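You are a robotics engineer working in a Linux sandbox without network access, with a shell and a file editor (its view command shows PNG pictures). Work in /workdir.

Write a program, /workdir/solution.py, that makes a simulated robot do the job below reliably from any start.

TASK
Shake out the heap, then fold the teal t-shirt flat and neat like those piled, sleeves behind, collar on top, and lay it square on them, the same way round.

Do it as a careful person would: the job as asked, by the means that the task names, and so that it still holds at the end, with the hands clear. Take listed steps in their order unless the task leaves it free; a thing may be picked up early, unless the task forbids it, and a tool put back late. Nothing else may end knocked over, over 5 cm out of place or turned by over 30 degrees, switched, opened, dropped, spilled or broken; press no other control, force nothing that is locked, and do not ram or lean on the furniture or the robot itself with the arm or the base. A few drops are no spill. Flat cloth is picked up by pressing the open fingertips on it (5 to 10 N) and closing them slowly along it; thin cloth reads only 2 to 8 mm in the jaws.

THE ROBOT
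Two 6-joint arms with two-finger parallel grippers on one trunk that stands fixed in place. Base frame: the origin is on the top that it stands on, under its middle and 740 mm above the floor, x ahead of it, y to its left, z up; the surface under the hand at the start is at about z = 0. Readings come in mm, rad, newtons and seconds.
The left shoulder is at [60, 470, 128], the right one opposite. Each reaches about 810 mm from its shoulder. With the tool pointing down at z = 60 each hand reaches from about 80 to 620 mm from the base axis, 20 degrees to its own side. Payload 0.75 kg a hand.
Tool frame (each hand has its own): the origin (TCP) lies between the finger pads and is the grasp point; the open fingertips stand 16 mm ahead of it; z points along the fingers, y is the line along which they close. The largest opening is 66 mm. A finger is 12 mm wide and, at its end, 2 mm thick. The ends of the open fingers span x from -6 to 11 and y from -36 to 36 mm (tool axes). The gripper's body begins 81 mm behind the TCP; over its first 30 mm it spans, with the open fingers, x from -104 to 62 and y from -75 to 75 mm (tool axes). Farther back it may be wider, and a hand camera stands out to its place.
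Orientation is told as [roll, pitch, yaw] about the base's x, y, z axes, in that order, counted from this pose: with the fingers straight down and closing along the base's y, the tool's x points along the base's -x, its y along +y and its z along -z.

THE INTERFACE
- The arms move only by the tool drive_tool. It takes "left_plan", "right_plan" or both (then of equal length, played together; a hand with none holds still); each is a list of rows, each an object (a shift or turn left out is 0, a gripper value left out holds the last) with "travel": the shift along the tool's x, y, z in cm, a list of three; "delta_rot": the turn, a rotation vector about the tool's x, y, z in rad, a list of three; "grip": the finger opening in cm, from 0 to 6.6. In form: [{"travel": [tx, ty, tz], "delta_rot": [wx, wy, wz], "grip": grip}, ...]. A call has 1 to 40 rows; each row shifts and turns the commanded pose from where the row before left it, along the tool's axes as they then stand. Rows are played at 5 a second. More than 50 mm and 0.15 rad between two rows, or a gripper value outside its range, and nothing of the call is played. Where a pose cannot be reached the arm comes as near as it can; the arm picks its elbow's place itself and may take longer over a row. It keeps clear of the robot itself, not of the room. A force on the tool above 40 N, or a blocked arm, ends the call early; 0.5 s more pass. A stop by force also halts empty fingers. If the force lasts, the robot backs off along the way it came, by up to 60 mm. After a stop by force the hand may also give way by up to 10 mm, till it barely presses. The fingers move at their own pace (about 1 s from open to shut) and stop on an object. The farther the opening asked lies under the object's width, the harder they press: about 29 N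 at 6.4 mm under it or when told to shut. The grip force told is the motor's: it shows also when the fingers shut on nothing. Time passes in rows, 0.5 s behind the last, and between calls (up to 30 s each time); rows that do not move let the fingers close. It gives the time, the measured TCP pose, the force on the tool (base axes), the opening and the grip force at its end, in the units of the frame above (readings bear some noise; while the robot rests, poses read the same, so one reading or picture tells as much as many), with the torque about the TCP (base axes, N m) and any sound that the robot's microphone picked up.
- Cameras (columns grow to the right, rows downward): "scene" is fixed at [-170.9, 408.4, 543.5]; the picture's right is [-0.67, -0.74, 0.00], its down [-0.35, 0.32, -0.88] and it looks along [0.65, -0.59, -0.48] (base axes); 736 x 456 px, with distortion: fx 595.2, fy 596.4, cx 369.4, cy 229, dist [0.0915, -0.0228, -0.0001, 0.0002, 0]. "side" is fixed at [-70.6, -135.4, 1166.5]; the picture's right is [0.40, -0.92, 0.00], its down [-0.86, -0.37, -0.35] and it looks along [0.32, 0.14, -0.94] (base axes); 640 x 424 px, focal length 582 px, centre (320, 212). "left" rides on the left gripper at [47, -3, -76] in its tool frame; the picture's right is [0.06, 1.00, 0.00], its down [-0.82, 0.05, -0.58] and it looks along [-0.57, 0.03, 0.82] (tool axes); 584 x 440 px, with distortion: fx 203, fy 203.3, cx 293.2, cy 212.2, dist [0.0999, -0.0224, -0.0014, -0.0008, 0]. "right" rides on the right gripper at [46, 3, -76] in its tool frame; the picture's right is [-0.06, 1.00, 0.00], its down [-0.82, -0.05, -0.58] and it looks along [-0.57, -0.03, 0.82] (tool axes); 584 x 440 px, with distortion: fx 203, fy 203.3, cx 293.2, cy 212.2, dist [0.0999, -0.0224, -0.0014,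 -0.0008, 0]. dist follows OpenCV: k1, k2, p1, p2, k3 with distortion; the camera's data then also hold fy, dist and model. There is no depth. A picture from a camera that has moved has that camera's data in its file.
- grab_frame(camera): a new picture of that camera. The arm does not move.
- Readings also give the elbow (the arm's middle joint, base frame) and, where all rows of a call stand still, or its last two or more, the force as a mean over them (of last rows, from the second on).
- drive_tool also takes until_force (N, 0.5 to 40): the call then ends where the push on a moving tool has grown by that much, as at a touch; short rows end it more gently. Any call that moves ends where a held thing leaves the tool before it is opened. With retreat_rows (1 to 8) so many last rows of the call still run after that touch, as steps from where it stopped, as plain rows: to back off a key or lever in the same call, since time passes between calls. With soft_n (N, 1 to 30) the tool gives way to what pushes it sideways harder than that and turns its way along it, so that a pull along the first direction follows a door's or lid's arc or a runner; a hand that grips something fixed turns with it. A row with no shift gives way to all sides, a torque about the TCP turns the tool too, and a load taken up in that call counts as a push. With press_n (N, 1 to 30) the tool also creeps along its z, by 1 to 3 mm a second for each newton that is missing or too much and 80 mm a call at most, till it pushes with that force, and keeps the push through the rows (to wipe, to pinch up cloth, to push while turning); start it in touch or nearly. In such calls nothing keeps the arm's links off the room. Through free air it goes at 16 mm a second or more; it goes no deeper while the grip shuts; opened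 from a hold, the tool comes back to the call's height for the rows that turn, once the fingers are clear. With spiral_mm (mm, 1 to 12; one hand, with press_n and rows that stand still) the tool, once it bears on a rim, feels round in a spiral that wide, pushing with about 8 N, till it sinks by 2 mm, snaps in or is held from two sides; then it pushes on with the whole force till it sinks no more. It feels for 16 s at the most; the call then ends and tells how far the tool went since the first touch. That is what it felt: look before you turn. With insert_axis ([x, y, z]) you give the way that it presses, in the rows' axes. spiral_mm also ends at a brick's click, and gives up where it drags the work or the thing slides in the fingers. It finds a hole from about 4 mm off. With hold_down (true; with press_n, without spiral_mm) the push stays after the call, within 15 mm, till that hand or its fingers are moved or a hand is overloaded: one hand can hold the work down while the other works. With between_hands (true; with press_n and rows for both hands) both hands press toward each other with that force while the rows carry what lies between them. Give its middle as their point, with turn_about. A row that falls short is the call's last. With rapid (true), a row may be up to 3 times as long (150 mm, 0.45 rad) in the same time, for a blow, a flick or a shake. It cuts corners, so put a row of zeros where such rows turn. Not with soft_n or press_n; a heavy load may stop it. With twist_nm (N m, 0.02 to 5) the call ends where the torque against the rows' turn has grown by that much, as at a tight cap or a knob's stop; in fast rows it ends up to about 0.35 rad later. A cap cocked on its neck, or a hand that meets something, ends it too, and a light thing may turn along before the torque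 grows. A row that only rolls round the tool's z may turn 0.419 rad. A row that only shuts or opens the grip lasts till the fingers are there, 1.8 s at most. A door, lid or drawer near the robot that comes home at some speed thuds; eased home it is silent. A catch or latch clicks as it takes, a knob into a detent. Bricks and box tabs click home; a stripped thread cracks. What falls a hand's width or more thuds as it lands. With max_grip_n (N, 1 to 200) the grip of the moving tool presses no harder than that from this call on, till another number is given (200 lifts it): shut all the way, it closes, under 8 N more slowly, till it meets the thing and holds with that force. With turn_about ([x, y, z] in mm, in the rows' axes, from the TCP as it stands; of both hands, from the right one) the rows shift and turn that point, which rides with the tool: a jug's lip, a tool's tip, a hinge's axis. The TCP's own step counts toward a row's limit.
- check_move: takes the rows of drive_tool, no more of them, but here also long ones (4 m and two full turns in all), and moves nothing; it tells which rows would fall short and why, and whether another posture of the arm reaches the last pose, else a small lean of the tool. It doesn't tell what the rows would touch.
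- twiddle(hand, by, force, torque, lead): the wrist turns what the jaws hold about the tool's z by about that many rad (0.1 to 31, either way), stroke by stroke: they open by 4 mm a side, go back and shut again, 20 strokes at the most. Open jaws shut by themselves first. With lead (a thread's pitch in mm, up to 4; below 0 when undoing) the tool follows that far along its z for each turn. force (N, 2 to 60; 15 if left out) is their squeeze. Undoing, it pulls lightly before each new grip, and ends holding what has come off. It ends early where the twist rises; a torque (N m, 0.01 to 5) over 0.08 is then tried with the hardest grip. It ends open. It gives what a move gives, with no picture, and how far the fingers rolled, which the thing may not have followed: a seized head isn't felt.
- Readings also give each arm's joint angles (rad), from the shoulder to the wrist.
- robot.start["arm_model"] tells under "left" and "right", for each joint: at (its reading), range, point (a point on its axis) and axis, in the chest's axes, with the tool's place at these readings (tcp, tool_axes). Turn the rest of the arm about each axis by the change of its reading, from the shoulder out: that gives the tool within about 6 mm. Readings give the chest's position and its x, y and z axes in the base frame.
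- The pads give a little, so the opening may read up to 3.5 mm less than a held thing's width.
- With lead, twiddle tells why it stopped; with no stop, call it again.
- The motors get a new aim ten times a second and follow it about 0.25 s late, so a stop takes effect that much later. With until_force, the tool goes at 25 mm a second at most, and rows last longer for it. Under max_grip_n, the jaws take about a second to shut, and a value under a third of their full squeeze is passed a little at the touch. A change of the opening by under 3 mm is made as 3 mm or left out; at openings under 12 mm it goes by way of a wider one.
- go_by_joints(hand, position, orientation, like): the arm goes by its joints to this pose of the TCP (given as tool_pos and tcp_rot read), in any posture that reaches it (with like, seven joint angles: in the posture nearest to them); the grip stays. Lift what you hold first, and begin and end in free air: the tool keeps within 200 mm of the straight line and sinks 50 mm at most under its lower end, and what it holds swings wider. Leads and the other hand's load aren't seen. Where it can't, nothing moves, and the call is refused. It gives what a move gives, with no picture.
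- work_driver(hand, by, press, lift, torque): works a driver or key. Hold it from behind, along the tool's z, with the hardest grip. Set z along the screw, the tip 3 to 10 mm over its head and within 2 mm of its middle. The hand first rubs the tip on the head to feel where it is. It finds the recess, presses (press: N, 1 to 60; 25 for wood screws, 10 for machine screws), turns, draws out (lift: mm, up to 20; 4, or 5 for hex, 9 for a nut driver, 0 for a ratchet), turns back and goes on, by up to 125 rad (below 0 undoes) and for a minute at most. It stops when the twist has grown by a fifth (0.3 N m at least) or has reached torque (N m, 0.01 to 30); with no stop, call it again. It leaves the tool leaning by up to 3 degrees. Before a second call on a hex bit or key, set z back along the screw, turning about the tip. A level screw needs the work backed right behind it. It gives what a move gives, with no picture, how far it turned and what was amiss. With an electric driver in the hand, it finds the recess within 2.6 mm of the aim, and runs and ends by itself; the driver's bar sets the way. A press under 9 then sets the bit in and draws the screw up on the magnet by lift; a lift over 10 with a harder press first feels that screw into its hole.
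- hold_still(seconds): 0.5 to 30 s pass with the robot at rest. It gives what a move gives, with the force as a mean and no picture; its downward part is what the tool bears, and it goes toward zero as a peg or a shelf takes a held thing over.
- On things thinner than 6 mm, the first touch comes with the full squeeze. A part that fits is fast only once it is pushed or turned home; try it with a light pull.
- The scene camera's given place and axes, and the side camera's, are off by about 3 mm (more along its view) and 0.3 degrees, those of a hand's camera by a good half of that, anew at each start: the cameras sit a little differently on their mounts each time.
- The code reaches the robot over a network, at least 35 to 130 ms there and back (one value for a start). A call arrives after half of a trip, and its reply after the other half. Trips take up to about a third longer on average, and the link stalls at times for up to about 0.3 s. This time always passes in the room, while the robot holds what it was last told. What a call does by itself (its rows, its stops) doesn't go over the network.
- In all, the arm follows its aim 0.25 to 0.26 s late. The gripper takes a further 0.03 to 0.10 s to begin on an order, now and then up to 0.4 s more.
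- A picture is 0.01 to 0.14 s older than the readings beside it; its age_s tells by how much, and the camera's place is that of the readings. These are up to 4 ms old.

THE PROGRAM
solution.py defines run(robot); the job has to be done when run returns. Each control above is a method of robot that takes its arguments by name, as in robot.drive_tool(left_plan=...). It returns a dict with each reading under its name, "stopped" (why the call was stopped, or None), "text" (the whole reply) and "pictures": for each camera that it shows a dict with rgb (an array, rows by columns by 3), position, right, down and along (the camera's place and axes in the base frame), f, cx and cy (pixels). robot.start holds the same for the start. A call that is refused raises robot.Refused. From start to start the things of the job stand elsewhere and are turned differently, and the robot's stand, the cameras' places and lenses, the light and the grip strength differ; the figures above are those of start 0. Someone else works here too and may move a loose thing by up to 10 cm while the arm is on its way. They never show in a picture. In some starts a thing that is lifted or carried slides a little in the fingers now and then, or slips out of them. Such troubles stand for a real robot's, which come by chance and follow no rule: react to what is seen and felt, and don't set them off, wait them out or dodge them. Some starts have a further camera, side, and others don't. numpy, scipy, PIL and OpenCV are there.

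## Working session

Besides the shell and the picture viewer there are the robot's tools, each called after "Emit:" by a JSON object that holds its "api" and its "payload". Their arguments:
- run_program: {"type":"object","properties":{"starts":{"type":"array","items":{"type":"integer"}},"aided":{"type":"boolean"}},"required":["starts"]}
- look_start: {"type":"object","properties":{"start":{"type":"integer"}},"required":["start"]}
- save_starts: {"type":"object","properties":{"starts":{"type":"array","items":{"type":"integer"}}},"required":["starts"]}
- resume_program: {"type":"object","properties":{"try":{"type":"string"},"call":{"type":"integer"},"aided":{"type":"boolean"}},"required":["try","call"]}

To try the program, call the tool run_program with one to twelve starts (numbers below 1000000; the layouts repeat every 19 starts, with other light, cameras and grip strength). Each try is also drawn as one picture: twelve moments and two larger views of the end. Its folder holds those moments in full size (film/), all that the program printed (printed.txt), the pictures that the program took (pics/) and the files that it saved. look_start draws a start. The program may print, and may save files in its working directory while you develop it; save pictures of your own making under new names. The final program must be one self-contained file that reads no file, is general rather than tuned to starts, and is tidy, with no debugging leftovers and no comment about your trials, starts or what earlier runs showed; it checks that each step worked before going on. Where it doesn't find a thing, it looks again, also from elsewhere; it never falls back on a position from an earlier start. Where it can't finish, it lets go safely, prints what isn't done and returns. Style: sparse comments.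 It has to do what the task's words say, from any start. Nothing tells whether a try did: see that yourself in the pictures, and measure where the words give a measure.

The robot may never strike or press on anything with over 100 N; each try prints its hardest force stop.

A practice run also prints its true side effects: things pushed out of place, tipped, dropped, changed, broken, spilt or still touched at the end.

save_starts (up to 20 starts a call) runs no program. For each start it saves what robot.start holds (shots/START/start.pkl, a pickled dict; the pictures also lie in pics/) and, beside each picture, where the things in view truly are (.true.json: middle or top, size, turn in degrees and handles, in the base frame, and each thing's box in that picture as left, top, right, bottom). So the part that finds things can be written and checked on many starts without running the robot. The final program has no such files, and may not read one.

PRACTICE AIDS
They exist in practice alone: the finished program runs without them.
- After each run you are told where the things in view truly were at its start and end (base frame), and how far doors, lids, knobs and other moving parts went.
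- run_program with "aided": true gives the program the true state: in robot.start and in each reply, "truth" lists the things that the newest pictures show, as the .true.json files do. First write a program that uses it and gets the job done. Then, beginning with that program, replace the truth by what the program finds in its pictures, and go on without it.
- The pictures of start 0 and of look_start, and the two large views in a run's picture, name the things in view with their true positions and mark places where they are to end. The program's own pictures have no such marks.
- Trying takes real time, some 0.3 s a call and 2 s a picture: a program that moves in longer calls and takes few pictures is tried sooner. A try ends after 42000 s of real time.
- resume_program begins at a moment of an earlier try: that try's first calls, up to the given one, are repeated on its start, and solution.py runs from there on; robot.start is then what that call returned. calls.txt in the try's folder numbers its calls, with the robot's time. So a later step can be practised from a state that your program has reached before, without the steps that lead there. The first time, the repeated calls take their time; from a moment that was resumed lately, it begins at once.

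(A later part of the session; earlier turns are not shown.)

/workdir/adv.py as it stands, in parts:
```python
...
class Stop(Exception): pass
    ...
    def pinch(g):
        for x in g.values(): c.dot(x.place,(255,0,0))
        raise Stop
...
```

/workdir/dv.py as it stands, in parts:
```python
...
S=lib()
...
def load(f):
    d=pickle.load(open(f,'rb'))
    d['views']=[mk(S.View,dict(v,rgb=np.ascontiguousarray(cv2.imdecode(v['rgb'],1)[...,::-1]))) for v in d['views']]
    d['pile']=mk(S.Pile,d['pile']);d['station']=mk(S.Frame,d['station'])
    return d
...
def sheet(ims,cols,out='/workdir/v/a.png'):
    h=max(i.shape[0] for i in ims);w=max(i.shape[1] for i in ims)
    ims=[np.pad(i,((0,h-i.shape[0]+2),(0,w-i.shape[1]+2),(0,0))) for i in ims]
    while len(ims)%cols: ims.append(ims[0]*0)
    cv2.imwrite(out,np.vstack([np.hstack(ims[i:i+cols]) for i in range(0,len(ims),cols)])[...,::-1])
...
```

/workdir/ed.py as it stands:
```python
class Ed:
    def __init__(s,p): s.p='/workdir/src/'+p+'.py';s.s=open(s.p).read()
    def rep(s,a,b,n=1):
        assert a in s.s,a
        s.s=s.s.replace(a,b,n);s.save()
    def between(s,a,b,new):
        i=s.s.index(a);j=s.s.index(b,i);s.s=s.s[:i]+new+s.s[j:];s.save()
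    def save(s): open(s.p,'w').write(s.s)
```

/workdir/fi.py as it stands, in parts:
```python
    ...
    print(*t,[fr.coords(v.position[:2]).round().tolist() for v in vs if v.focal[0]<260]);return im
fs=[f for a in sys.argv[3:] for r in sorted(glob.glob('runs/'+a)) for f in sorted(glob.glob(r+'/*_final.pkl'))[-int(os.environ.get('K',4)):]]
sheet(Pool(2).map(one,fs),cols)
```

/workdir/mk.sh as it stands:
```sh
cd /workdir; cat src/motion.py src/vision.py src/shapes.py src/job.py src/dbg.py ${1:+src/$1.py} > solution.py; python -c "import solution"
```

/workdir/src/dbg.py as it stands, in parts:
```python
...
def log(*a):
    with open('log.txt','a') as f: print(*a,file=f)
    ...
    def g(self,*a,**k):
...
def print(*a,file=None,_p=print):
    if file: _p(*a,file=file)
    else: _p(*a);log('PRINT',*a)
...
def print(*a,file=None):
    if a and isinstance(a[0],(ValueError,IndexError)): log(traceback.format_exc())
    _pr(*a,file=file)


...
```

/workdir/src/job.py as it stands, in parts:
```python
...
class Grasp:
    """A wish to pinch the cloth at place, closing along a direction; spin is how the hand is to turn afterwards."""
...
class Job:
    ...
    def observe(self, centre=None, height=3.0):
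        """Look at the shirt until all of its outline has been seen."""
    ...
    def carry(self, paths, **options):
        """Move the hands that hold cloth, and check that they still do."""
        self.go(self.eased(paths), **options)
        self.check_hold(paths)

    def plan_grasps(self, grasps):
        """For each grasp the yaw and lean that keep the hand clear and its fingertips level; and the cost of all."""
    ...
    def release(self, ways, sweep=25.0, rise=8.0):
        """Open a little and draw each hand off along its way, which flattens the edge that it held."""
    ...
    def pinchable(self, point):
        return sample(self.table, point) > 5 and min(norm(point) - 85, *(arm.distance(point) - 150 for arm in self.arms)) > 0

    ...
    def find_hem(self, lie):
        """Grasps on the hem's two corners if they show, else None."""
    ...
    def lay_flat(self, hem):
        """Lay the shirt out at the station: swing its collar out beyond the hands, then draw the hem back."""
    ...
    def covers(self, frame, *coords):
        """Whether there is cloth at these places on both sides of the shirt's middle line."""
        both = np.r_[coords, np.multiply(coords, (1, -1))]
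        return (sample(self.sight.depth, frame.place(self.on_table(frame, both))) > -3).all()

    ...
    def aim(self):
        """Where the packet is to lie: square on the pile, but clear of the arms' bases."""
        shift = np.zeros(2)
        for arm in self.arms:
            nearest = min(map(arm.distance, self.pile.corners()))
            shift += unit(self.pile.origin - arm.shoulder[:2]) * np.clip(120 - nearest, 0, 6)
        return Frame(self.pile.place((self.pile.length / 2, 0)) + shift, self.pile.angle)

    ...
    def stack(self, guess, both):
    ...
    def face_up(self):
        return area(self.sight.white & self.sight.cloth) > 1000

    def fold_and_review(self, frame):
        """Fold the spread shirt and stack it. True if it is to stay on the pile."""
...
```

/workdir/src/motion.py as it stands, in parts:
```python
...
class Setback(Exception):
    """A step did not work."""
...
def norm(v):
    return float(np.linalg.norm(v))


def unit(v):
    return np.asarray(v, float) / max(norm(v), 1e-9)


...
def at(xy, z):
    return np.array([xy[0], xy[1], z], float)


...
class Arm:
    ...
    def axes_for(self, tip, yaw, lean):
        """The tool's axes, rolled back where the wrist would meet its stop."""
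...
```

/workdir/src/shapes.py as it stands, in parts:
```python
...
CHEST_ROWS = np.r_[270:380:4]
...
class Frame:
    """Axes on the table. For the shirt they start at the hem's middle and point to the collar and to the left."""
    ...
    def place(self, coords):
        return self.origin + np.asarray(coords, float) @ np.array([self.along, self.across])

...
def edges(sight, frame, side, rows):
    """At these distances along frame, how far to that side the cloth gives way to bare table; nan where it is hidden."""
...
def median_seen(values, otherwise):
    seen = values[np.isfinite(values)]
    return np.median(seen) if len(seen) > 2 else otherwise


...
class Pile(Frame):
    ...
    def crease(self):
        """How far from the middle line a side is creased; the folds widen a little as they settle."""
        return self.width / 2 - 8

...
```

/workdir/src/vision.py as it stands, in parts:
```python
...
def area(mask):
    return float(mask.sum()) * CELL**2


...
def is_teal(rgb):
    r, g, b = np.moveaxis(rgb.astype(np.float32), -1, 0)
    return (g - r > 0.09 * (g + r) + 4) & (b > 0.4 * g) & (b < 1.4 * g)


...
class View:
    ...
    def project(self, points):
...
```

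View /workdir/v/a.png

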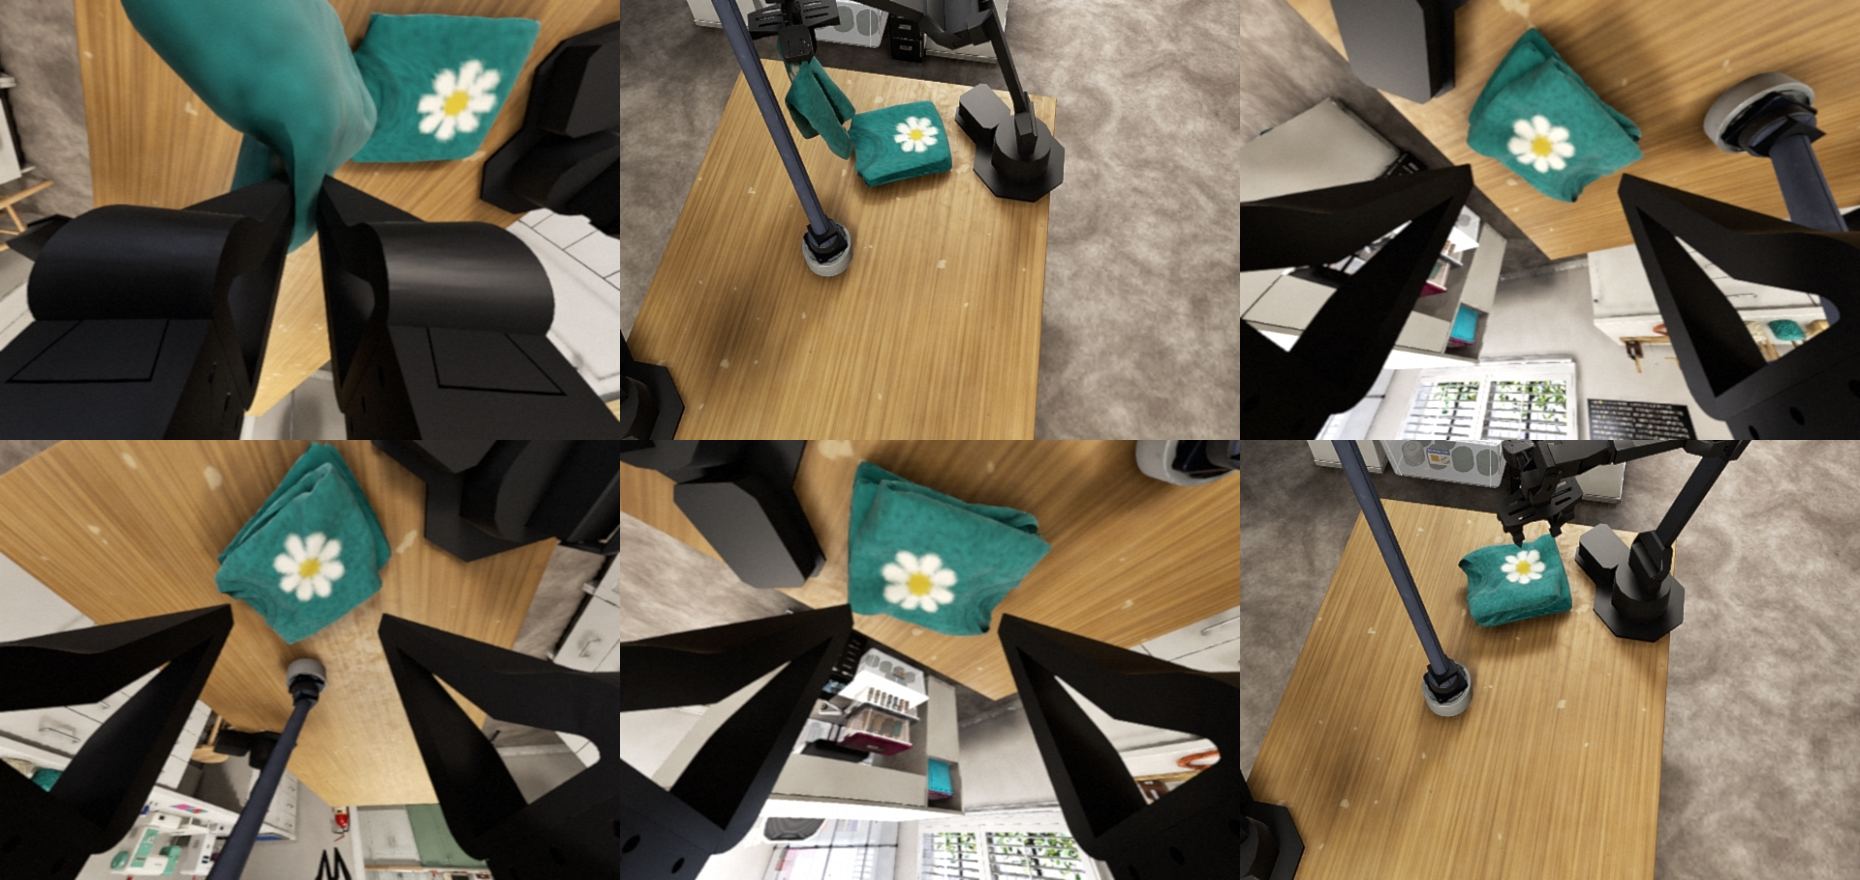

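```bash
cd /workdir; cat > co.py <<'E'
from dv import *
from multiprocessing import Pool
def patch(d):
    p=d['pile'];fr=S.Frame(p.origin,p.angle+np.pi);vs=[v for v in d['views'] if v.focal[0]<260]
    sv=np.stack(np.meshgrid(np.arange(140,0,-1.),np.arange(110,-110,-1.),indexing='ij'),-1)
    P=np.pad(fr.place(sv),((0,0),(0,0),(0,1)),constant_values=p.height+22)
    return [cv2.remap(v.rgb,v.project(P).astype(np.float32),None,cv2.INTER_CUBIC) for v in vs]
def one(f):
    d=load(f);out=[]
    for im in patch(d):
        t=S.is_teal(im);g=np.log(im[...,1]+5.);g=g-np.median(g[t]) if t.any() else g
        out.append(np.repeat((np.clip(150+g*380,0,255)*t).astype(np.uint8)[...,None],3,-1))
    im=np.vstack(out);cv2.putText(im,f[5:8]+' '+f[14:-10],(3,12),0,.42,(255,255,0),1);return im
fs=[f for a in sys.argv[1:] for r in sorted(glob.glob('runs/'+a)) for f in sorted(glob.glob(r+'/*_final.pkl'))]
sheet(Pool(2).map(one,fs),9)
E
python co.py '043*' '039*'
```

```text
(no output)
```

View /workdir/v/a.png

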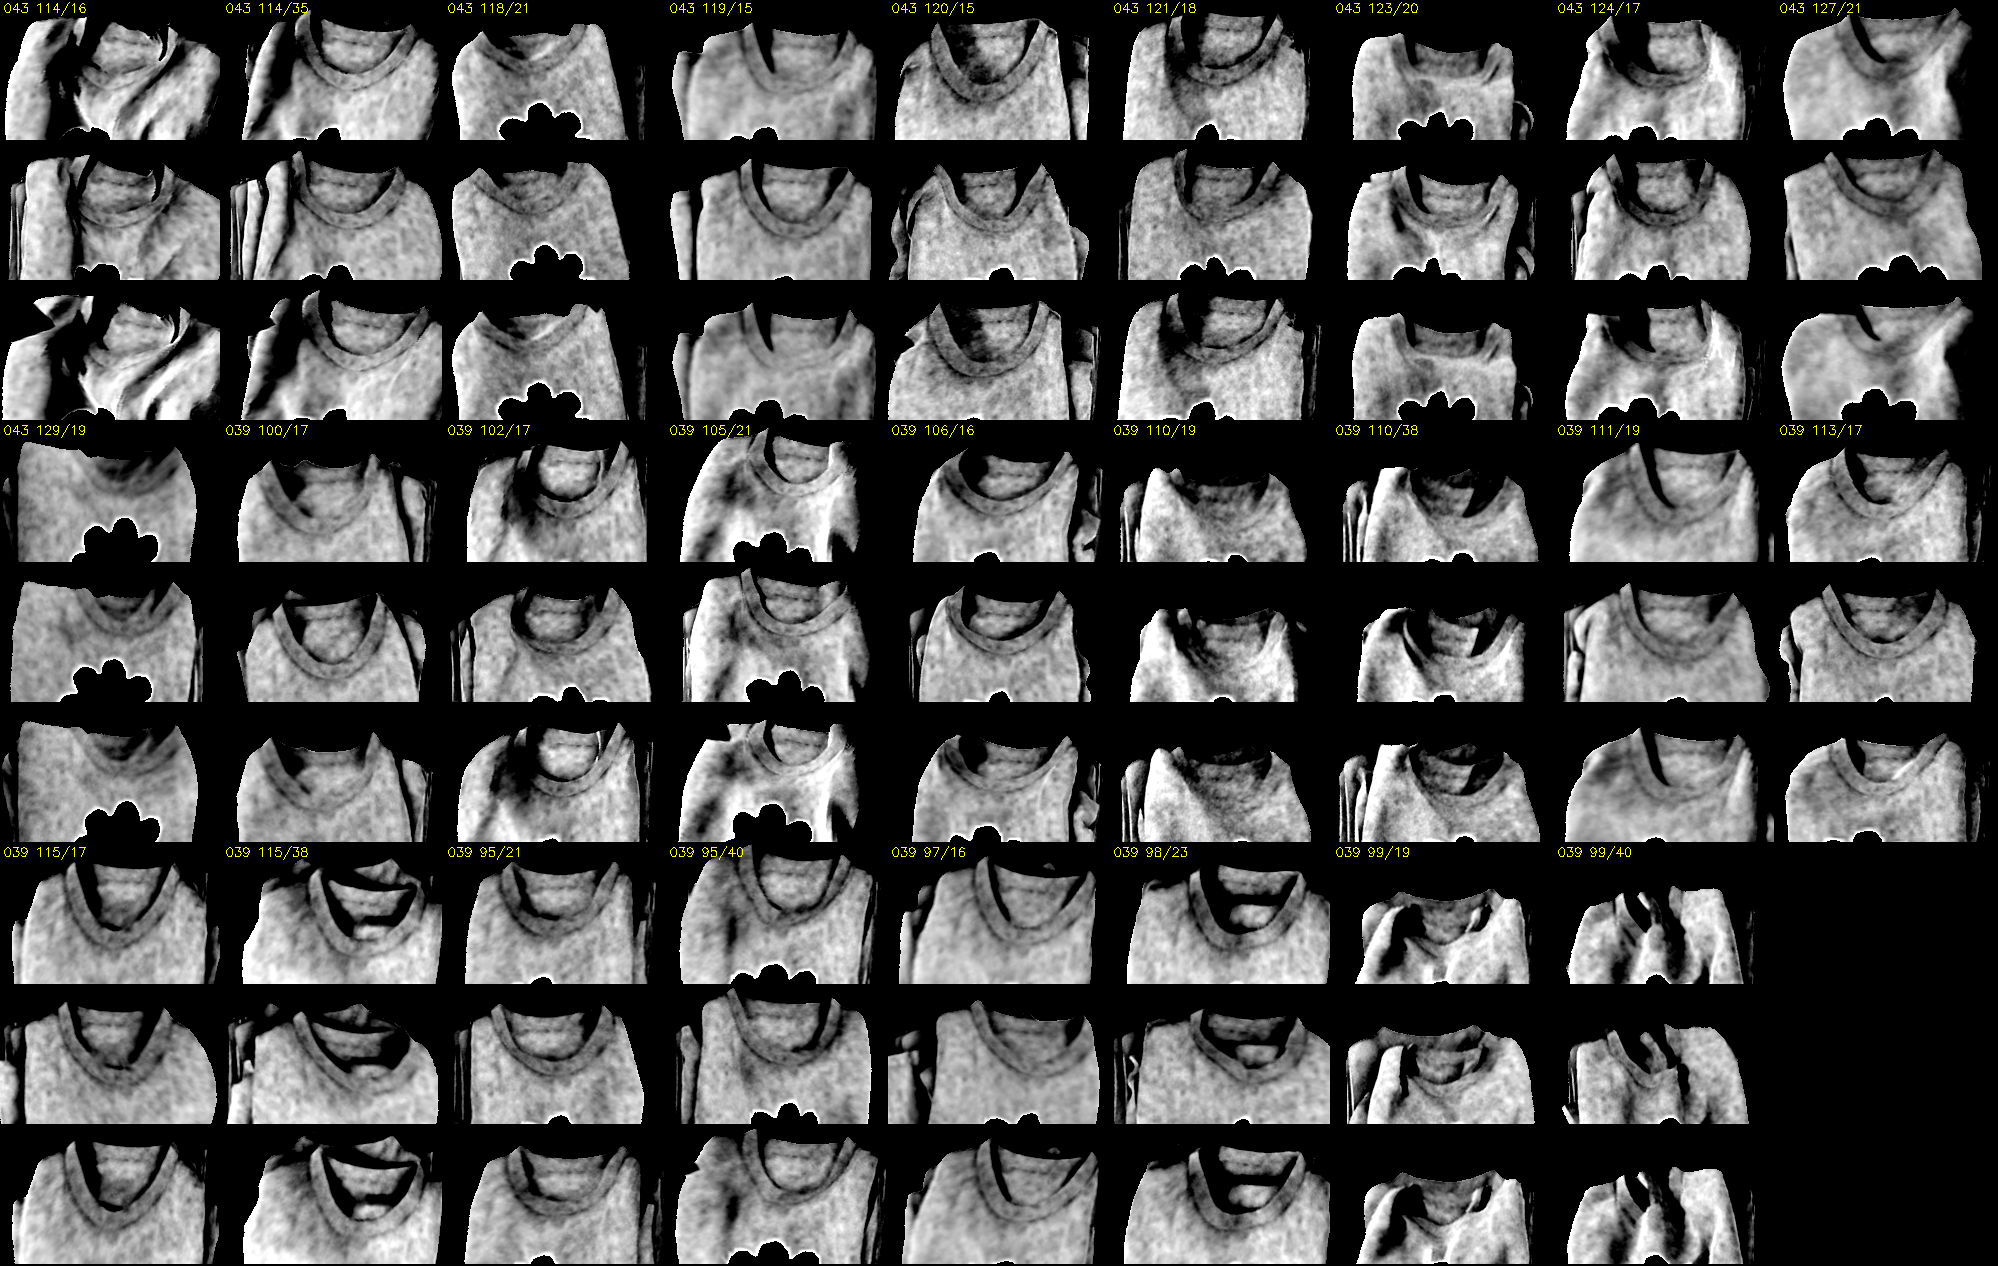

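```bash
cd /workdir; python - <<'E'
from ed import Ed
e=Ed('job')
e.rep('''                sleeves = lie.place([(370, 215), (370, -215)])
                worth = -min(np.linalg.norm(sleeves[::way] - pair, axis=1).sum() for way in (1, -1))
''','''                # With the wearer's left sleeve in the left hand, the shirt ends face down once it is laid by its hem.
                sleeves = lie.place([(370, 215), (370, -215)])
                worth = 70 * way - np.linalg.norm(sleeves[::way * facing] - pair, axis=1).sum()
''') if 0 else None
e.rep('''        opened = area(self.sight.cloth) > 45000
''','''        opened = area(self.sight.cloth) > 45000
        # With the wearer's left sleeve in the left hand, the shirt ends face down once it is laid by its hem.
        sleeves = lie and lie.place([(370, 215), (370, -215)])[::-1 if self.face_up() else 1]
''')
e.rep('''                sleeves = lie.place([(370, 215), (370, -215)])
                worth = -min(np.linalg.norm(sleeves[::way] - pair, axis=1).sum() for way in (1, -1))
''','''                worth = max(35 * way - np.linalg.norm(sleeves[::way] - pair, axis=1).sum() for way in (1, -1))
''')
e.rep('''    def hang(self, hem, frame):''','''    def make_room(self, hem):
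        """Where a hand has no room at its corner, draw the hem away by the other one. Returns the grasps on it then."""
        free = [arm for arm in self.arms if self.plan_grasps({arm: hem[arm]})[1] < 110]
        if len(free) != 1:
            return hem
        arm, = free
        way = arm.side * unit(hem[self.left].place - hem[self.right].place)
        goal = hem[arm].place + 65 * way
        if self.plan_grasps({arm: Grasp(goal, hem[arm].closing, leeway=0.8)})[1] > 110 or not self.pinchable(goal):
            return hem
        self.pinch({arm: hem[arm]})
        self.carry({arm: [dict(tip=at(goal, 18))]}, speed=90)
        self.release({arm: way}, 15, 18)
        self.observe()
        hem = self.find_hem(None)
        if hem is None:
            raise Setback("the hem is not seen")
        return hem

    def hang(self, hem, frame):''')
e.between('''            # Without cloth beside both armpits''','''        self.lays += 1''','''            # Without cloth beside both armpits, a sleeve is tucked away or the body is rolled off its seams.
            sleeves_out = self.covers(frame, (288, 172))
            smooth = area(self.sight.cloth) > 133000 - 3000 * self.unrollings
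            if ((sleeves_out and smooth or self.unrollings > 2)
                    and (self.covers(frame, (320, 174), (360, 155)) or self.lays > 1 or not hem)):
                return self.fold_and_review(frame)
            if smooth and not sleeves_out or self.lays > 2 or not hem:
                self.unrollings, hem = self.unrollings + 1, None
''')
e.rep('''            self.lay_flat(hem)
        else:''','''            self.lay_flat(self.make_room(hem))
        else:''')
e.rep('np.clip(36 * (0.56 + arm.axes_for(**last)[:2, 2] @ aim.along), 0, 22)','np.clip(28 * (0.56 + arm.axes_for(**last)[:2, 2] @ aim.along), 0, 17)')
e.rep('''        return median_seen(edges(sight, frame, side, CHEST_ROWS) + max(slide, -15) - self.pile.crease(), 0.0)''',
'''        # From the hand alone the raised crease seems to lie farther out.
        seeming = self.pile.crease() + (0 if self.eyes.overhead else 5)
        return median_seen(edges(sight, frame, side, CHEST_ROWS) + max(slide, -15) - seeming, 0.0)''')
d=Ed('dbg')
d.rep("'both_can_stack smooth","'make_room both_can_stack smooth")
d.rep("NOSIDE=['119','127','134']","NOSIDE=['153','138','162']")
E
./mk.sh; python -c "
for s in (91,94,103,104,107,108,109,112,116,122,125,126,130,131,132,133,*range(135,175)): print(s,s%19,end='; ')"; python adv.py 0.6 9 '043_start117' '043_start134' '043_start128' '039_start98' '042_start22'
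```

```text
91 15; 94 18; 103 8; 104 9; 107 12; 108 13; 109 14; 112 17; 116 2; 122 8; 125 11; 126 12; 130 16; 131 17; 132 18; 133 0; 135 2; 136 3; 137 4; 138 5; 139 6; 140 7; 141 8; 142 9; 143 10; 144 11; 145 12; 146 13; 147 14; 148 15; 149 16; 150 17; 151 18; 152 0; 153 1; 154 2; 155 3; 156 4; 157 5; 158 6; 159 7; 160 8; 161 9; 162 10; 163 11; 164 12; 165 13; 166 14; 167 15; 168 16; 169 17; 170 18; 171 0; 172 1; 173 2; 174 3; 
```

View /workdir/v/a.png

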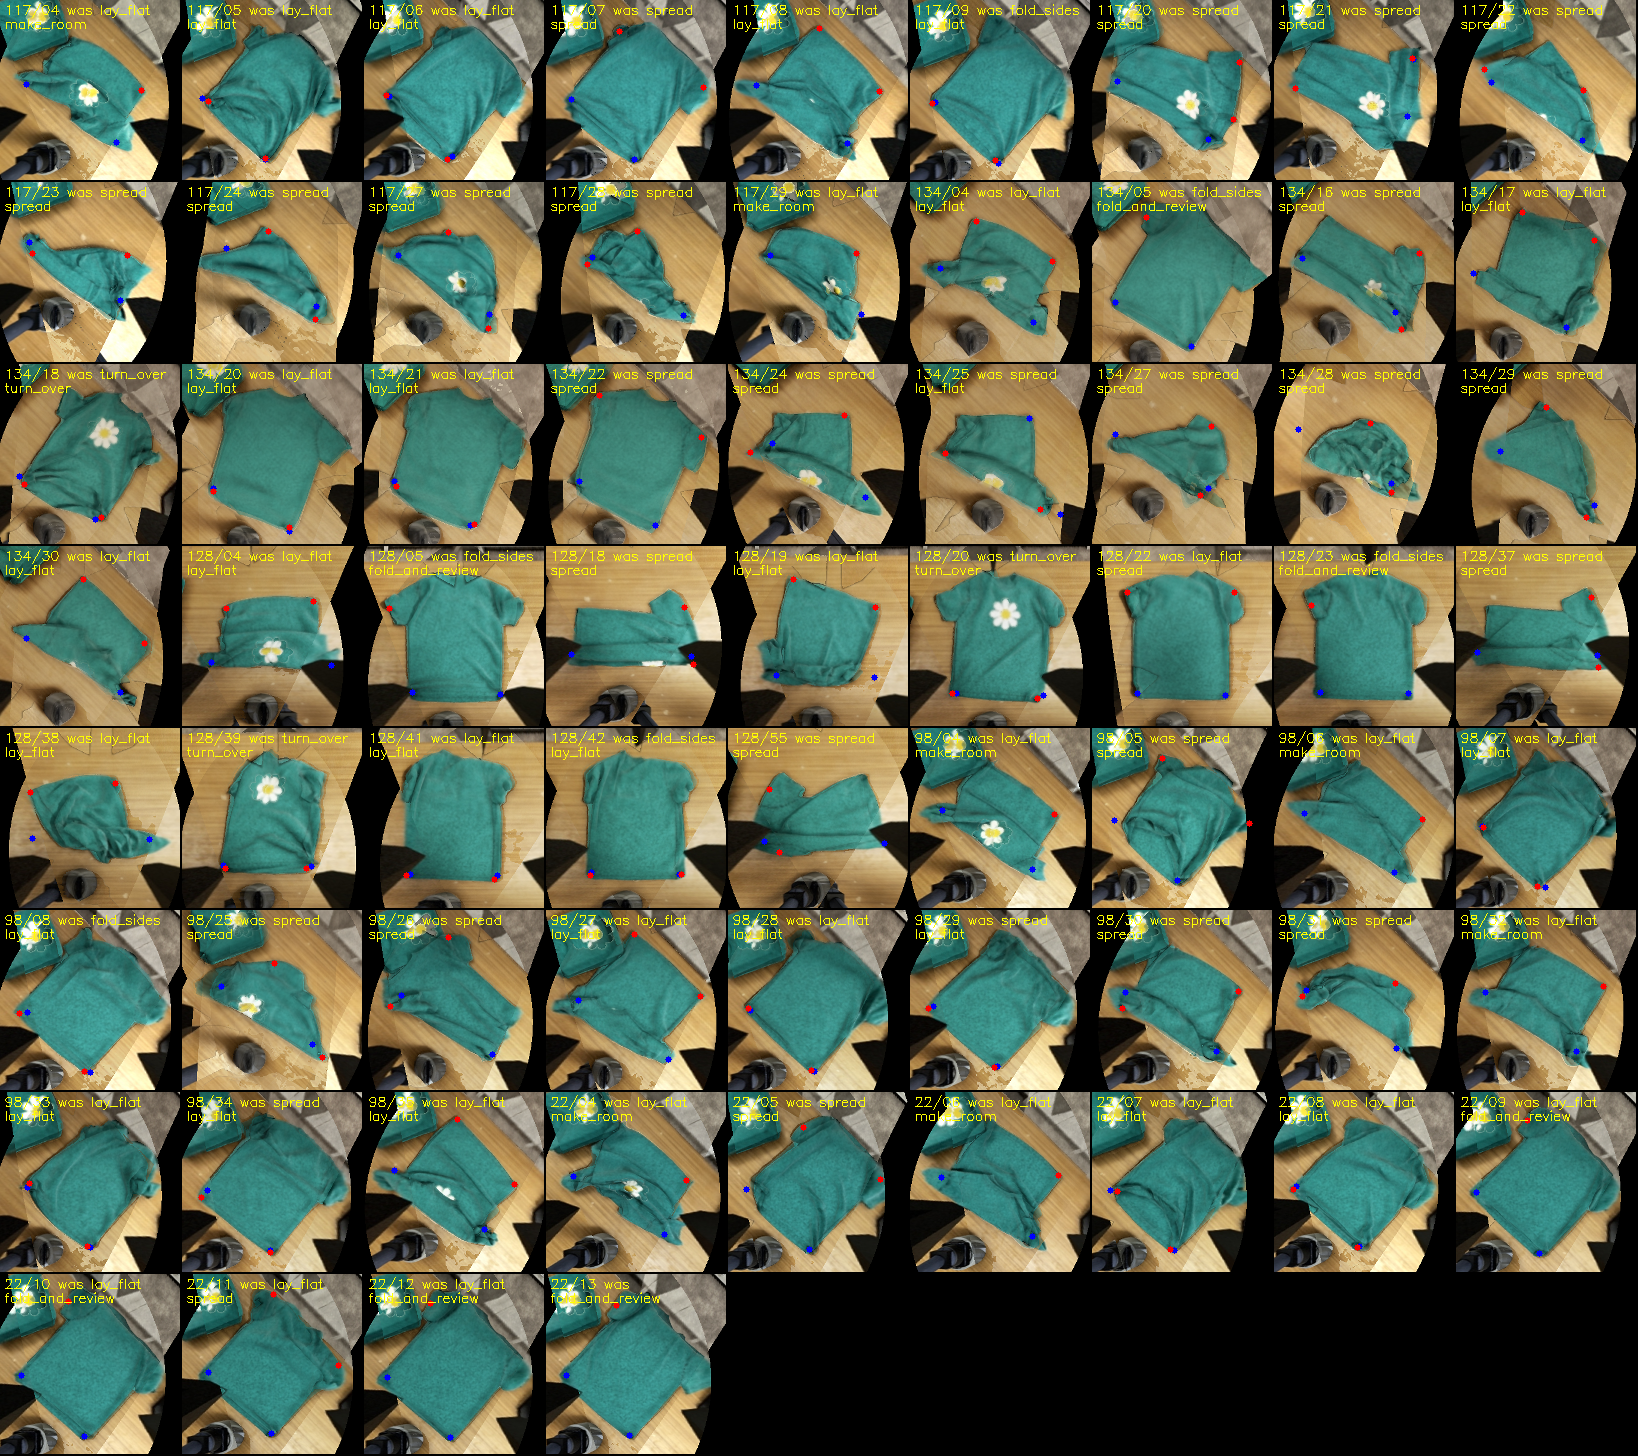

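Emit:
{"api": "run_program", "payload": {"starts": [109,136,155,153,138,162,91,137,133,140,107,103]}}

```text
start 109: the program ran to its end; ended at 645 s after 445 calls; force stops 0; side effects: none; picture: runs/044_start109/film.png
truly, at the start (base frame, mm): teal t-shirt middle [254.0, 26.0, 32.0], its own corners (two of the hem, then the upper outer ends) [[333.0, 31.0, 1.0], [261.0, 22.0, 1.0], [204.0, 124.0, 1.0], [310.0, -51.0, 1.0]], the middle of its top edge [170.0, 47.0, 5.0], 21% lying open; folded teal t-shirt middle [344.0, 372.0, 31.0], turned 74.0 degrees; folded teal t-shirt middle [346.0, 369.0, 10.0], turned 71.0 degrees
truly, at the end (base frame, mm): teal t-shirt middle [373.0, 354.0, 58.0], its own corners (two of the hem, then the upper outer ends) [[290.0, 335.0, 44.0], [315.0, 419.0, 43.0], [368.0, 332.0, 62.0], [367.0, 412.0, 51.0]], the middle of its top edge [255.0, 385.0, 43.0], 25% lying open; folded teal t-shirt middle [348.0, 371.0, 31.0], turned 74.0 degrees; folded teal t-shirt middle [350.0, 368.0, 10.0], turned 71.0 degrees
the sides are not folded evenly
a hand has no cloth
a hand has no cloth
a hand has no cloth
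The shirt on the pile is not neat: its front is pleated

start 136: the program ran to its end; ended at 398 s after 257 calls; force stops 0; side effects: none; picture: runs/044_start136/film.png
truly, at the start (base frame, mm): teal t-shirt middle [241.0, -95.0, 32.0], its own corners (two of the hem, then the upper outer ends) [[298.0, -150.0, 1.0], [243.0, -103.0, 1.0], [279.0, 8.0, 1.0], [222.0, -188.0, 1.0]], the middle of its top edge [200.0, -19.0, 5.0], 21% lying open
truly, at the end (base frame, mm): teal t-shirt middle [424.0, 76.0, 55.0], its own corners (two of the hem, then the upper outer ends) [[358.0, 155.0, 54.0], [451.0, 186.0, 51.0], [372.0, 89.0, 60.0], [404.0, 100.0, 55.0]], the middle of its top edge [405.0, 189.0, 43.0], 28% lying open

start 155: the program ran to its end; ended at 917 s after 582 calls; force stops 0; side effects: none; picture: runs/044_start155/film.png
truly, at the start (base frame, mm): teal t-shirt middle [241.0, -95.0, 32.0], its own corners (two of the hem, then the upper outer ends) [[298.0, -150.0, 1.0], [243.0, -103.0, 1.0], [279.0, 8.0, 1.0], [222.0, -188.0, 1.0]], the middle of its top edge [200.0, -19.0, 5.0], 21% lying open; folded teal t-shirt middle [423.0, 89.0, 31.0], turned 20.0 degrees; folded teal t-shirt middle [418.0, 81.0, 10.0], turned 18.0 degrees
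truly, at the end (base frame, mm): teal t-shirt middle [426.0, 82.0, 58.0], its own corners (two of the hem, then the upper outer ends) [[329.0, 161.0, 45.0], [465.0, 182.0, 49.0], [367.0, 99.0, 66.0], [401.0, 119.0, 49.0]], the middle of its top edge [407.0, 194.0, 43.0], 28% lying open; folded teal t-shirt middle [422.0, 89.0, 31.0], turned 20.0 degrees
The shirt on the pile is not neat: its front is pleated

start 153: the program ran to its end; ended at 1033 s after 602 calls; force stops 0; side effects: none; picture: runs/044_start153/film.png
truly, at the start (base frame, mm): teal t-shirt middle [254.0, -69.0, 32.0], its own corners (two of the hem, then the upper outer ends) [[315.0, -119.0, 1.0], [256.0, -76.0, 1.0], [284.0, 37.0, 1.0], [242.0, -163.0, 1.0]], the middle of its top edge [207.0, 4.0, 5.0], 20% lying open; folded teal t-shirt middle [520.0, 136.0, 31.0], turned 43.0 degrees; folded teal t-shirt middle [521.0, 134.0, 10.0], turned 41.0 degrees
truly, at the end (base frame, mm): teal t-shirt middle [526.0, 136.0, 54.0], its own corners (two of the hem, then the upper outer ends) [[389.0, 112.0, 30.0], [528.0, 219.0, 43.0], [460.0, 147.0, 52.0], [519.0, 187.0, 54.0]], the middle of its top edge [474.0, 255.0, 36.0], 32% lying open
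The shirt on the pile is not neat: it hangs over the pile's edge
The shirt on the pile is not neat: it hangs over the pile's edge; it lies off the pile's middle
The shirt on the pile is not neat: it hangs over the pile's edge; it lies off the pile's middle

start 138: the program ran to its end; ended at 624 s after 405 calls; force stops 0; side effects: none; picture: runs/044_start138/film.png
truly, at the start (base frame, mm): teal t-shirt middle [288.0, -16.0, 32.0], its own corners (two of the hem, then the upper outer ends) [[359.0, 21.0, 1.0], [296.0, -16.0, 1.0], [203.0, 54.0, 1.0], [369.0, -64.0, 1.0]], the middle of its top edge [202.0, -29.0, 5.0], 21% lying open; folded teal t-shirt middle [273.0, 273.0, 31.0], turned 104.0 degrees; folded teal t-shirt middle [274.0, 264.0, 10.0], turned 102.0 degrees
truly, at the end (base frame, mm): teal t-shirt middle [282.0, 283.0, 57.0], its own corners (two of the hem, then the upper outer ends) [[231.0, 194.0, 57.0], [192.0, 307.0, 52.0], [273.0, 252.0, 58.0], [259.0, 285.0, 47.0]], the middle of its top edge [161.0, 260.0, 43.0], 28% lying open; folded teal t-shirt middle [273.0, 273.0, 31.0], turned 104.0 degrees; folded teal t-shirt middle [274.0, 264.0, 10.0], turned 102.0 degrees
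out of reach, approached as far as the arm can: row 3 (row 3: the arm can't take that pose from this posture
out of reach, approached as far as the arm can: row 1 (row 1: the arm can't take that pose from this posture
out of reach, approached as far as the arm can: row 3 (row 3: the arm can't take that pose from this posture
The shirt on the pile is not neat: something sticks out

start 162: the program ran to its end; ended at 818 s after 530 calls; force stops 0; side effects: none; picture: runs/044_start162/film.png
truly, at the start (base frame, mm): teal t-shirt middle [248.0, 14.0, 32.0], its own corners (two of the hem, then the upper outer ends) [[325.0, -2.0, 1.0], [253.0, 8.0, 1.0], [225.0, 122.0, 1.0], [282.0, -74.0, 1.0]], the middle of its top edge [172.0, 57.0, 5.0], 20% lying open; folded teal t-shirt middle [359.0, 337.0, 31.0], turned 98.0 degrees; folded teal t-shirt middle [359.0, 329.0, 10.0], turned 95.0 degrees
truly, at the end (base frame, mm): teal t-shirt middle [211.0, -12.0, 14.0], its own corners (two of the hem, then the upper outer ends) [[226.0, 163.0, 5.0], [255.0, 110.0, 5.0], [309.0, 3.0, 6.0], [162.0, -136.0, 15.0]], the middle of its top edge [217.0, -152.0, 11.0], 50% lying open; folded teal t-shirt middle [359.0, 337.0, 31.0], turned 98.0 degrees; folded teal t-shirt middle [359.0, 329.0, 10.0], turned 95.0 degrees
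out of reach, approached as far as the arm can: row 1 (row 1: the arm can't take that pose from this posture
out of reach, approached as far as the arm can: row 1 (row 1: joint 4, 6 at its end (1 is at the shoulder)
out of reach, approached as far as the arm can: row 1 (row 1: joint 4, 6 at its end (1 is at the shoulder)
out of reach, approached as far as the arm can: row 1 (row 1: joint 4, 6 at its end (1 is at the shoulder)
out of reach, approached as far as the arm can: row 1 (row 1: joint 4, 6 at its end (1 is at the shoulder)
out of reach, approached as far as the arm can: row 1 (row 1: the arm can't take that pose from this posture
out of reach, approached as far as the arm can: row 1 (row 1: the arm can't take that pose from this posture
out of reach, approached as far as the arm can: row 1 (row 1: the arm can't take that pose from this posture
Not done: the shirt does not lie neatly folded on the pile.

start 91: the program ran to its end; ended at 558 s after 338 calls; force stops 0; side effects: none; picture: runs/044_start91/film.png
truly, at the start (base frame, mm): teal t-shirt middle [223.0, 113.0, 32.0], its own corners (two of the hem, then the upper outer ends) [[263.0, 182.0, 1.0], [230.0, 117.0, 1.0], [114.0, 126.0, 1.0], [318.0, 117.0, 1.0]], the middle of its top edge [158.0, 56.0, 5.0], 21% lying open
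truly, at the end (base frame, mm): teal t-shirt middle [-117.0, 275.0, 58.0], its own corners (two of the hem, then the upper outer ends) [[-98.0, 220.0, 45.0], [-182.0, 248.0, 43.0], [-99.0, 214.0, 54.0], [-103.0, 234.0, 49.0]], the middle of its top edge [-168.0, 147.0, 41.0], 27% lying open

start 137: the program ran to its end; ended at 395 s after 249 calls; force stops 0; side effects: none; picture: runs/044_start137/film.png
truly, at the start (base frame, mm): teal t-shirt middle [248.0, -155.0, 32.0], its own corners (two of the hem, then the upper outer ends) [[174.0, -127.0, 1.0], [244.0, -149.0, 1.0], [254.0, -265.0, 1.0], [229.0, -62.0, 1.0]], the middle of its top edge [316.0, -209.0, 5.0], 20% lying open; folded teal t-shirt middle [301.0, -481.0, 31.0], turned -92.0 degrees; folded teal t-shirt middle [299.0, -481.0, 10.0], turned -95.0 degrees
truly, at the end (base frame, mm): teal t-shirt middle [286.0, -483.0, 57.0], its own corners (two of the hem, then the upper outer ends) [[345.0, -413.0, 45.0], [366.0, -564.0, 58.0], [319.0, -434.0, 74.0], [310.0, -516.0, 47.0]], the middle of its top edge [401.0, -492.0, 50.0], 27% lying open; folded teal t-shirt middle [301.0, -481.0, 31.0], turned -92.0 degrees; folded teal t-shirt middle [299.0, -481.0, 10.0], turned -95.0 degrees

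start 133: the program ran to its end; ended at 963 s after 673 calls; force stops 0; side effects: none; picture: runs/044_start133/film.png
truly, at the start (base frame, mm): teal t-shirt middle [247.0, 31.0, 32.0], its own corners (two of the hem, then the upper outer ends) [[301.0, -27.0, 1.0], [249.0, 24.0, 1.0], [292.0, 132.0, 1.0], [223.0, -60.0, 1.0]], the middle of its top edge [212.0, 110.0, 5.0], 21% lying open; folded teal t-shirt middle [506.0, 256.0, 31.0], turned 69.0 degrees; folded teal t-shirt middle [508.0, 253.0, 10.0], turned 67.0 degrees
truly, at the end (base frame, mm): teal t-shirt middle [452.0, 314.0, 46.0], its own corners (two of the hem, then the upper outer ends) [[406.0, 220.0, 54.0], [458.0, 317.0, 43.0], [483.0, 384.0, 3.0], [436.0, 357.0, 47.0]], the middle of its top edge [387.0, 422.0, 5.0], 30% lying open; folded teal t-shirt middle [506.0, 256.0, 31.0], turned 69.0 degrees; folded teal t-shirt middle [508.0, 253.0, 10.0], turned 67.0 degrees
The shirt on the pile is not neat: its front is pleated
a hand has no cloth
Not done: the shirt does not lie neatly folded on the pile.

start 140: the program ran to its end; ended at 788 s after 552 calls; force stops 0; side effects: none; picture: runs/044_start140/film.png
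truly, at the start (base frame, mm): teal t-shirt middle [239.0, -13.0, 32.0], its own corners (two of the hem, then the upper outer ends) [[305.0, -57.0, 1.0], [242.0, -20.0, 1.0], [258.0, 95.0, 1.0], [237.0, -108.0, 1.0]], the middle of its top edge [185.0, 55.0, 5.0], 21% lying open; folded teal t-shirt middle [485.0, 283.0, 31.0], turned 42.0 degrees; folded teal t-shirt middle [486.0, 281.0, 10.0], turned 40.0 degrees
truly, at the end (base frame, mm): teal t-shirt middle [500.0, 257.0, 57.0], its own corners (two of the hem, then the upper outer ends) [[412.0, 278.0, 44.0], [501.0, 337.0, 52.0], [439.0, 236.0, 66.0], [461.0, 271.0, 59.0]], the middle of its top edge [418.0, 346.0, 43.0], 25% lying open; folded teal t-shirt middle [496.0, 271.0, 31.0], turned 43.0 degrees; folded teal t-shirt middle [496.0, 270.0, 10.0], turned 40.0 degrees
The shirt on the pile is not neat: it hangs over the pile's edge
a hand has no cloth
a hand has no cloth

start 107: the program ran to its end; ended at 306 s after 203 calls; force stops 0; side effects: none; picture: runs/044_start107/film.png
truly, at the start (base frame, mm): teal t-shirt middle [279.0, -36.0, 32.0], its own corners (two of the hem, then the upper outer ends) [[350.0, 0.0, 1.0], [287.0, -36.0, 1.0], [194.0, 35.0, 1.0], [360.0, -84.0, 1.0]], the middle of its top edge [193.0, -49.0, 5.0], 21% lying open; folded teal t-shirt middle [249.0, 295.0, 31.0], turned 73.0 degrees; folded teal t-shirt middle [251.0, 291.0, 10.0], turned 70.0 degrees
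truly, at the end (base frame, mm): teal t-shirt middle [252.0, 287.0, 57.0], its own corners (two of the hem, then the upper outer ends) [[154.0, 282.0, 50.0], [213.0, 355.0, 47.0], [208.0, 264.0, 73.0], [210.0, 310.0, 61.0]], the middle of its top edge [139.0, 339.0, 42.0], 28% lying open; folded teal t-shirt middle [249.0, 295.0, 31.0], turned 73.0 degrees; folded teal t-shirt middle [251.0, 291.0, 10.0], turned 70.0 degrees

start 103: the program ran to its end; ended at 307 s after 206 calls; force stops 0; side effects: none; picture: runs/044_start103/film.png
truly, at the start (base frame, mm): teal t-shirt middle [275.0, -76.0, 32.0], its own corners (two of the hem, then the upper outer ends) [[323.0, -139.0, 1.0], [276.0, -84.0, 1.0], [328.0, 20.0, 1.0], [242.0, -165.0, 1.0]], the middle of its top edge [246.0, 6.0, 5.0], 21% lying open; folded teal t-shirt middle [493.0, 155.0, 31.0], turned 79.0 degrees; folded teal t-shirt middle [498.0, 152.0, 10.0], turned 76.0 degrees
truly, at the end (base frame, mm): teal t-shirt middle [506.0, 142.0, 56.0], its own corners (two of the hem, then the upper outer ends) [[431.0, 79.0, 48.0], [451.0, 226.0, 54.0], [479.0, 146.0, 55.0], [458.0, 193.0, 53.0]], the middle of its top edge [393.0, 194.0, 43.0], 28% lying open; folded teal t-shirt middle [493.0, 155.0, 31.0], turned 79.0 degrees; folded teal t-shirt middle [498.0, 152.0, 10.0], turned 76.0 degrees
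```

```bash
cd /workdir; python fi.py 1.0 7 '044_start*' | cut -c1-70; for s in 109 136 155 153 138 162 91 137 133 140 107 103; do echo $s L$((s%19)): $(grep -E "^(> (spread|lay_flat|turn_over|pull_out|fold_sides|take_off|lay_from|stack )|  SETBACK|< faults)" runs/044_start$s/log.txt | awk '{ if ($1=="SETBACK") printf "!%s ", $2; else if ($1=="<") printf "[%s] ", ($4=="[]]"?"OK":"X"); else printf "%s ", $2}'); done
```

```text
044 133 c69 f-29 l10 r36 median f-30 l2 r6 fl -16 7 z45 a0.40 [[200.0,
044 133 c69 f-29 l9 r35 median f-30 l3 r6 fl -17 7 z45 a0.41 [[202.0, 
044 133 c69 f-29 l10 r36 median f-30 l2 r7 fl -16 7 z46 a0.40 [[200.0,
044 133 c69 f-29 l10 r35 median f-30 l2 r6 fl -16 7 z45 a0.40 [[201.0,
044 136 c5 f2 l1 r10 median f-1 l-7 r2 fl 4 -1 z65 a0.99 [[257.0, -74.
044 137 c4 f7 l0 r-0 median f2 l-10 r-1 fl 22 -7 z71 a0.86 [[-102.0, -
044 153 c24 f2 l5 r13 median f-1 l-6 r5 fl 21 -7 z69 a0.92 [[256.0, -1
044 153 c22 f1 l5 r17 median f-3 l-5 r12 fl 20 -21 z66 a0.96 [[255.0, 
044 153 c24 f3 l5 r21 median f-9 l-9 r14 fl 27 -24 z63 a0.90 [[253.0, 
044 103 c9 f7 l18 r-1 median f5 l8 r-7 fl 9 -3 z69 a0.85 [[113.0, -242
044 107 c14 f-3 l-1 r-3 median f-6 l-4 r-4 fl 19 5 z71 a0.94 [[77.0, -
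044 109 c-10 f15 l1 r-12 median f13 l-3 r-16 fl -6 12 z75 a0.82 [[176.
044 138 c7 f6 l1 r10 median f1 l-14 r4 fl 19 -13 z71 a0.98 [[19.0, -19
044 140 c3 f23 l5 r13 median f9 l3 r3 fl 8 9 z66 a0.87 [[248.0, -43.0]
044 140 c5 f-1 l-4 r-5 median f-6 l-7 r-7 fl 16 -2 z69 a0.83 [[247.0, 
044 155 c1 f-0 l3 r14 median f-5 l-4 r10 fl -4 -6 z66 a0.82 [[251.0, -
044 155 c8 f-7 l-5 r10 median f-10 l-7 r2 fl 9 -6 z72 a0.92 [[253.0, -
044 91 c14 f4 l4 r-4 median f2 l-1 r-10 fl 20 7 z72 a0.91 [[-115.0, 14
109 L14: spread lay_flat fold_sides !strip_frame spread spread !pinch spread !pinch spread !pinch spread spread lay_flat fold_sides stack [X]
136 L3: spread lay_flat lay_flat lay_flat fold_sides stack [OK]
155 L3: spread lay_flat lay_flat lay_flat fold_sides stack [X] take_off lay_from spread spread spread lay_flat lay_flat lay_flat spread spread lay_flat fold_sides stack [OK]
153 L1: spread lay_flat fold_sides stack [X] take_off lay_from spread spread lay_flat fold_sides stack [X] take_off lay_from spread spread lay_flat turn_over lay_flat fold_sides stack [X]
138 L5: spread lay_flat fold_sides !pinch !fold_half !pinch spread spread spread lay_flat turn_over lay_flat fold_sides stack [X]
162 L10: spread lay_flat fold_sides !fold_half !observe !observe !observe !observe spread spread lay_flat spread lay_flat fold_sides !pinch !pinch !pinch spread spread spread spread spread spread
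91 L15: spread lay_flat turn_over lay_flat lay_flat lay_flat spread lay_flat fold_sides stack [OK]
137 L4: spread lay_flat turn_over lay_flat fold_sides stack [OK]
133 L0: spread lay_flat fold_sides stack [X] take_off !take_off !observe [X] !observe [X] !observe [X] !observe [X] !observe [X] !observe [X] !observe [X] !observe [X] !observe [X] !observe [X] !observe [X] !observe [X] !observe [X] !observe [X] !observe [X]
140 L7: spread lay_flat fold_sides stack [X] take_off lay_from spread spread !pinch spread !pinch spread lay_flat lay_flat fold_sides stack [OK]
107 L12: spread lay_flat fold_sides stack [OK]
103 L8: spread lay_flat fold_sides stack [OK]
```

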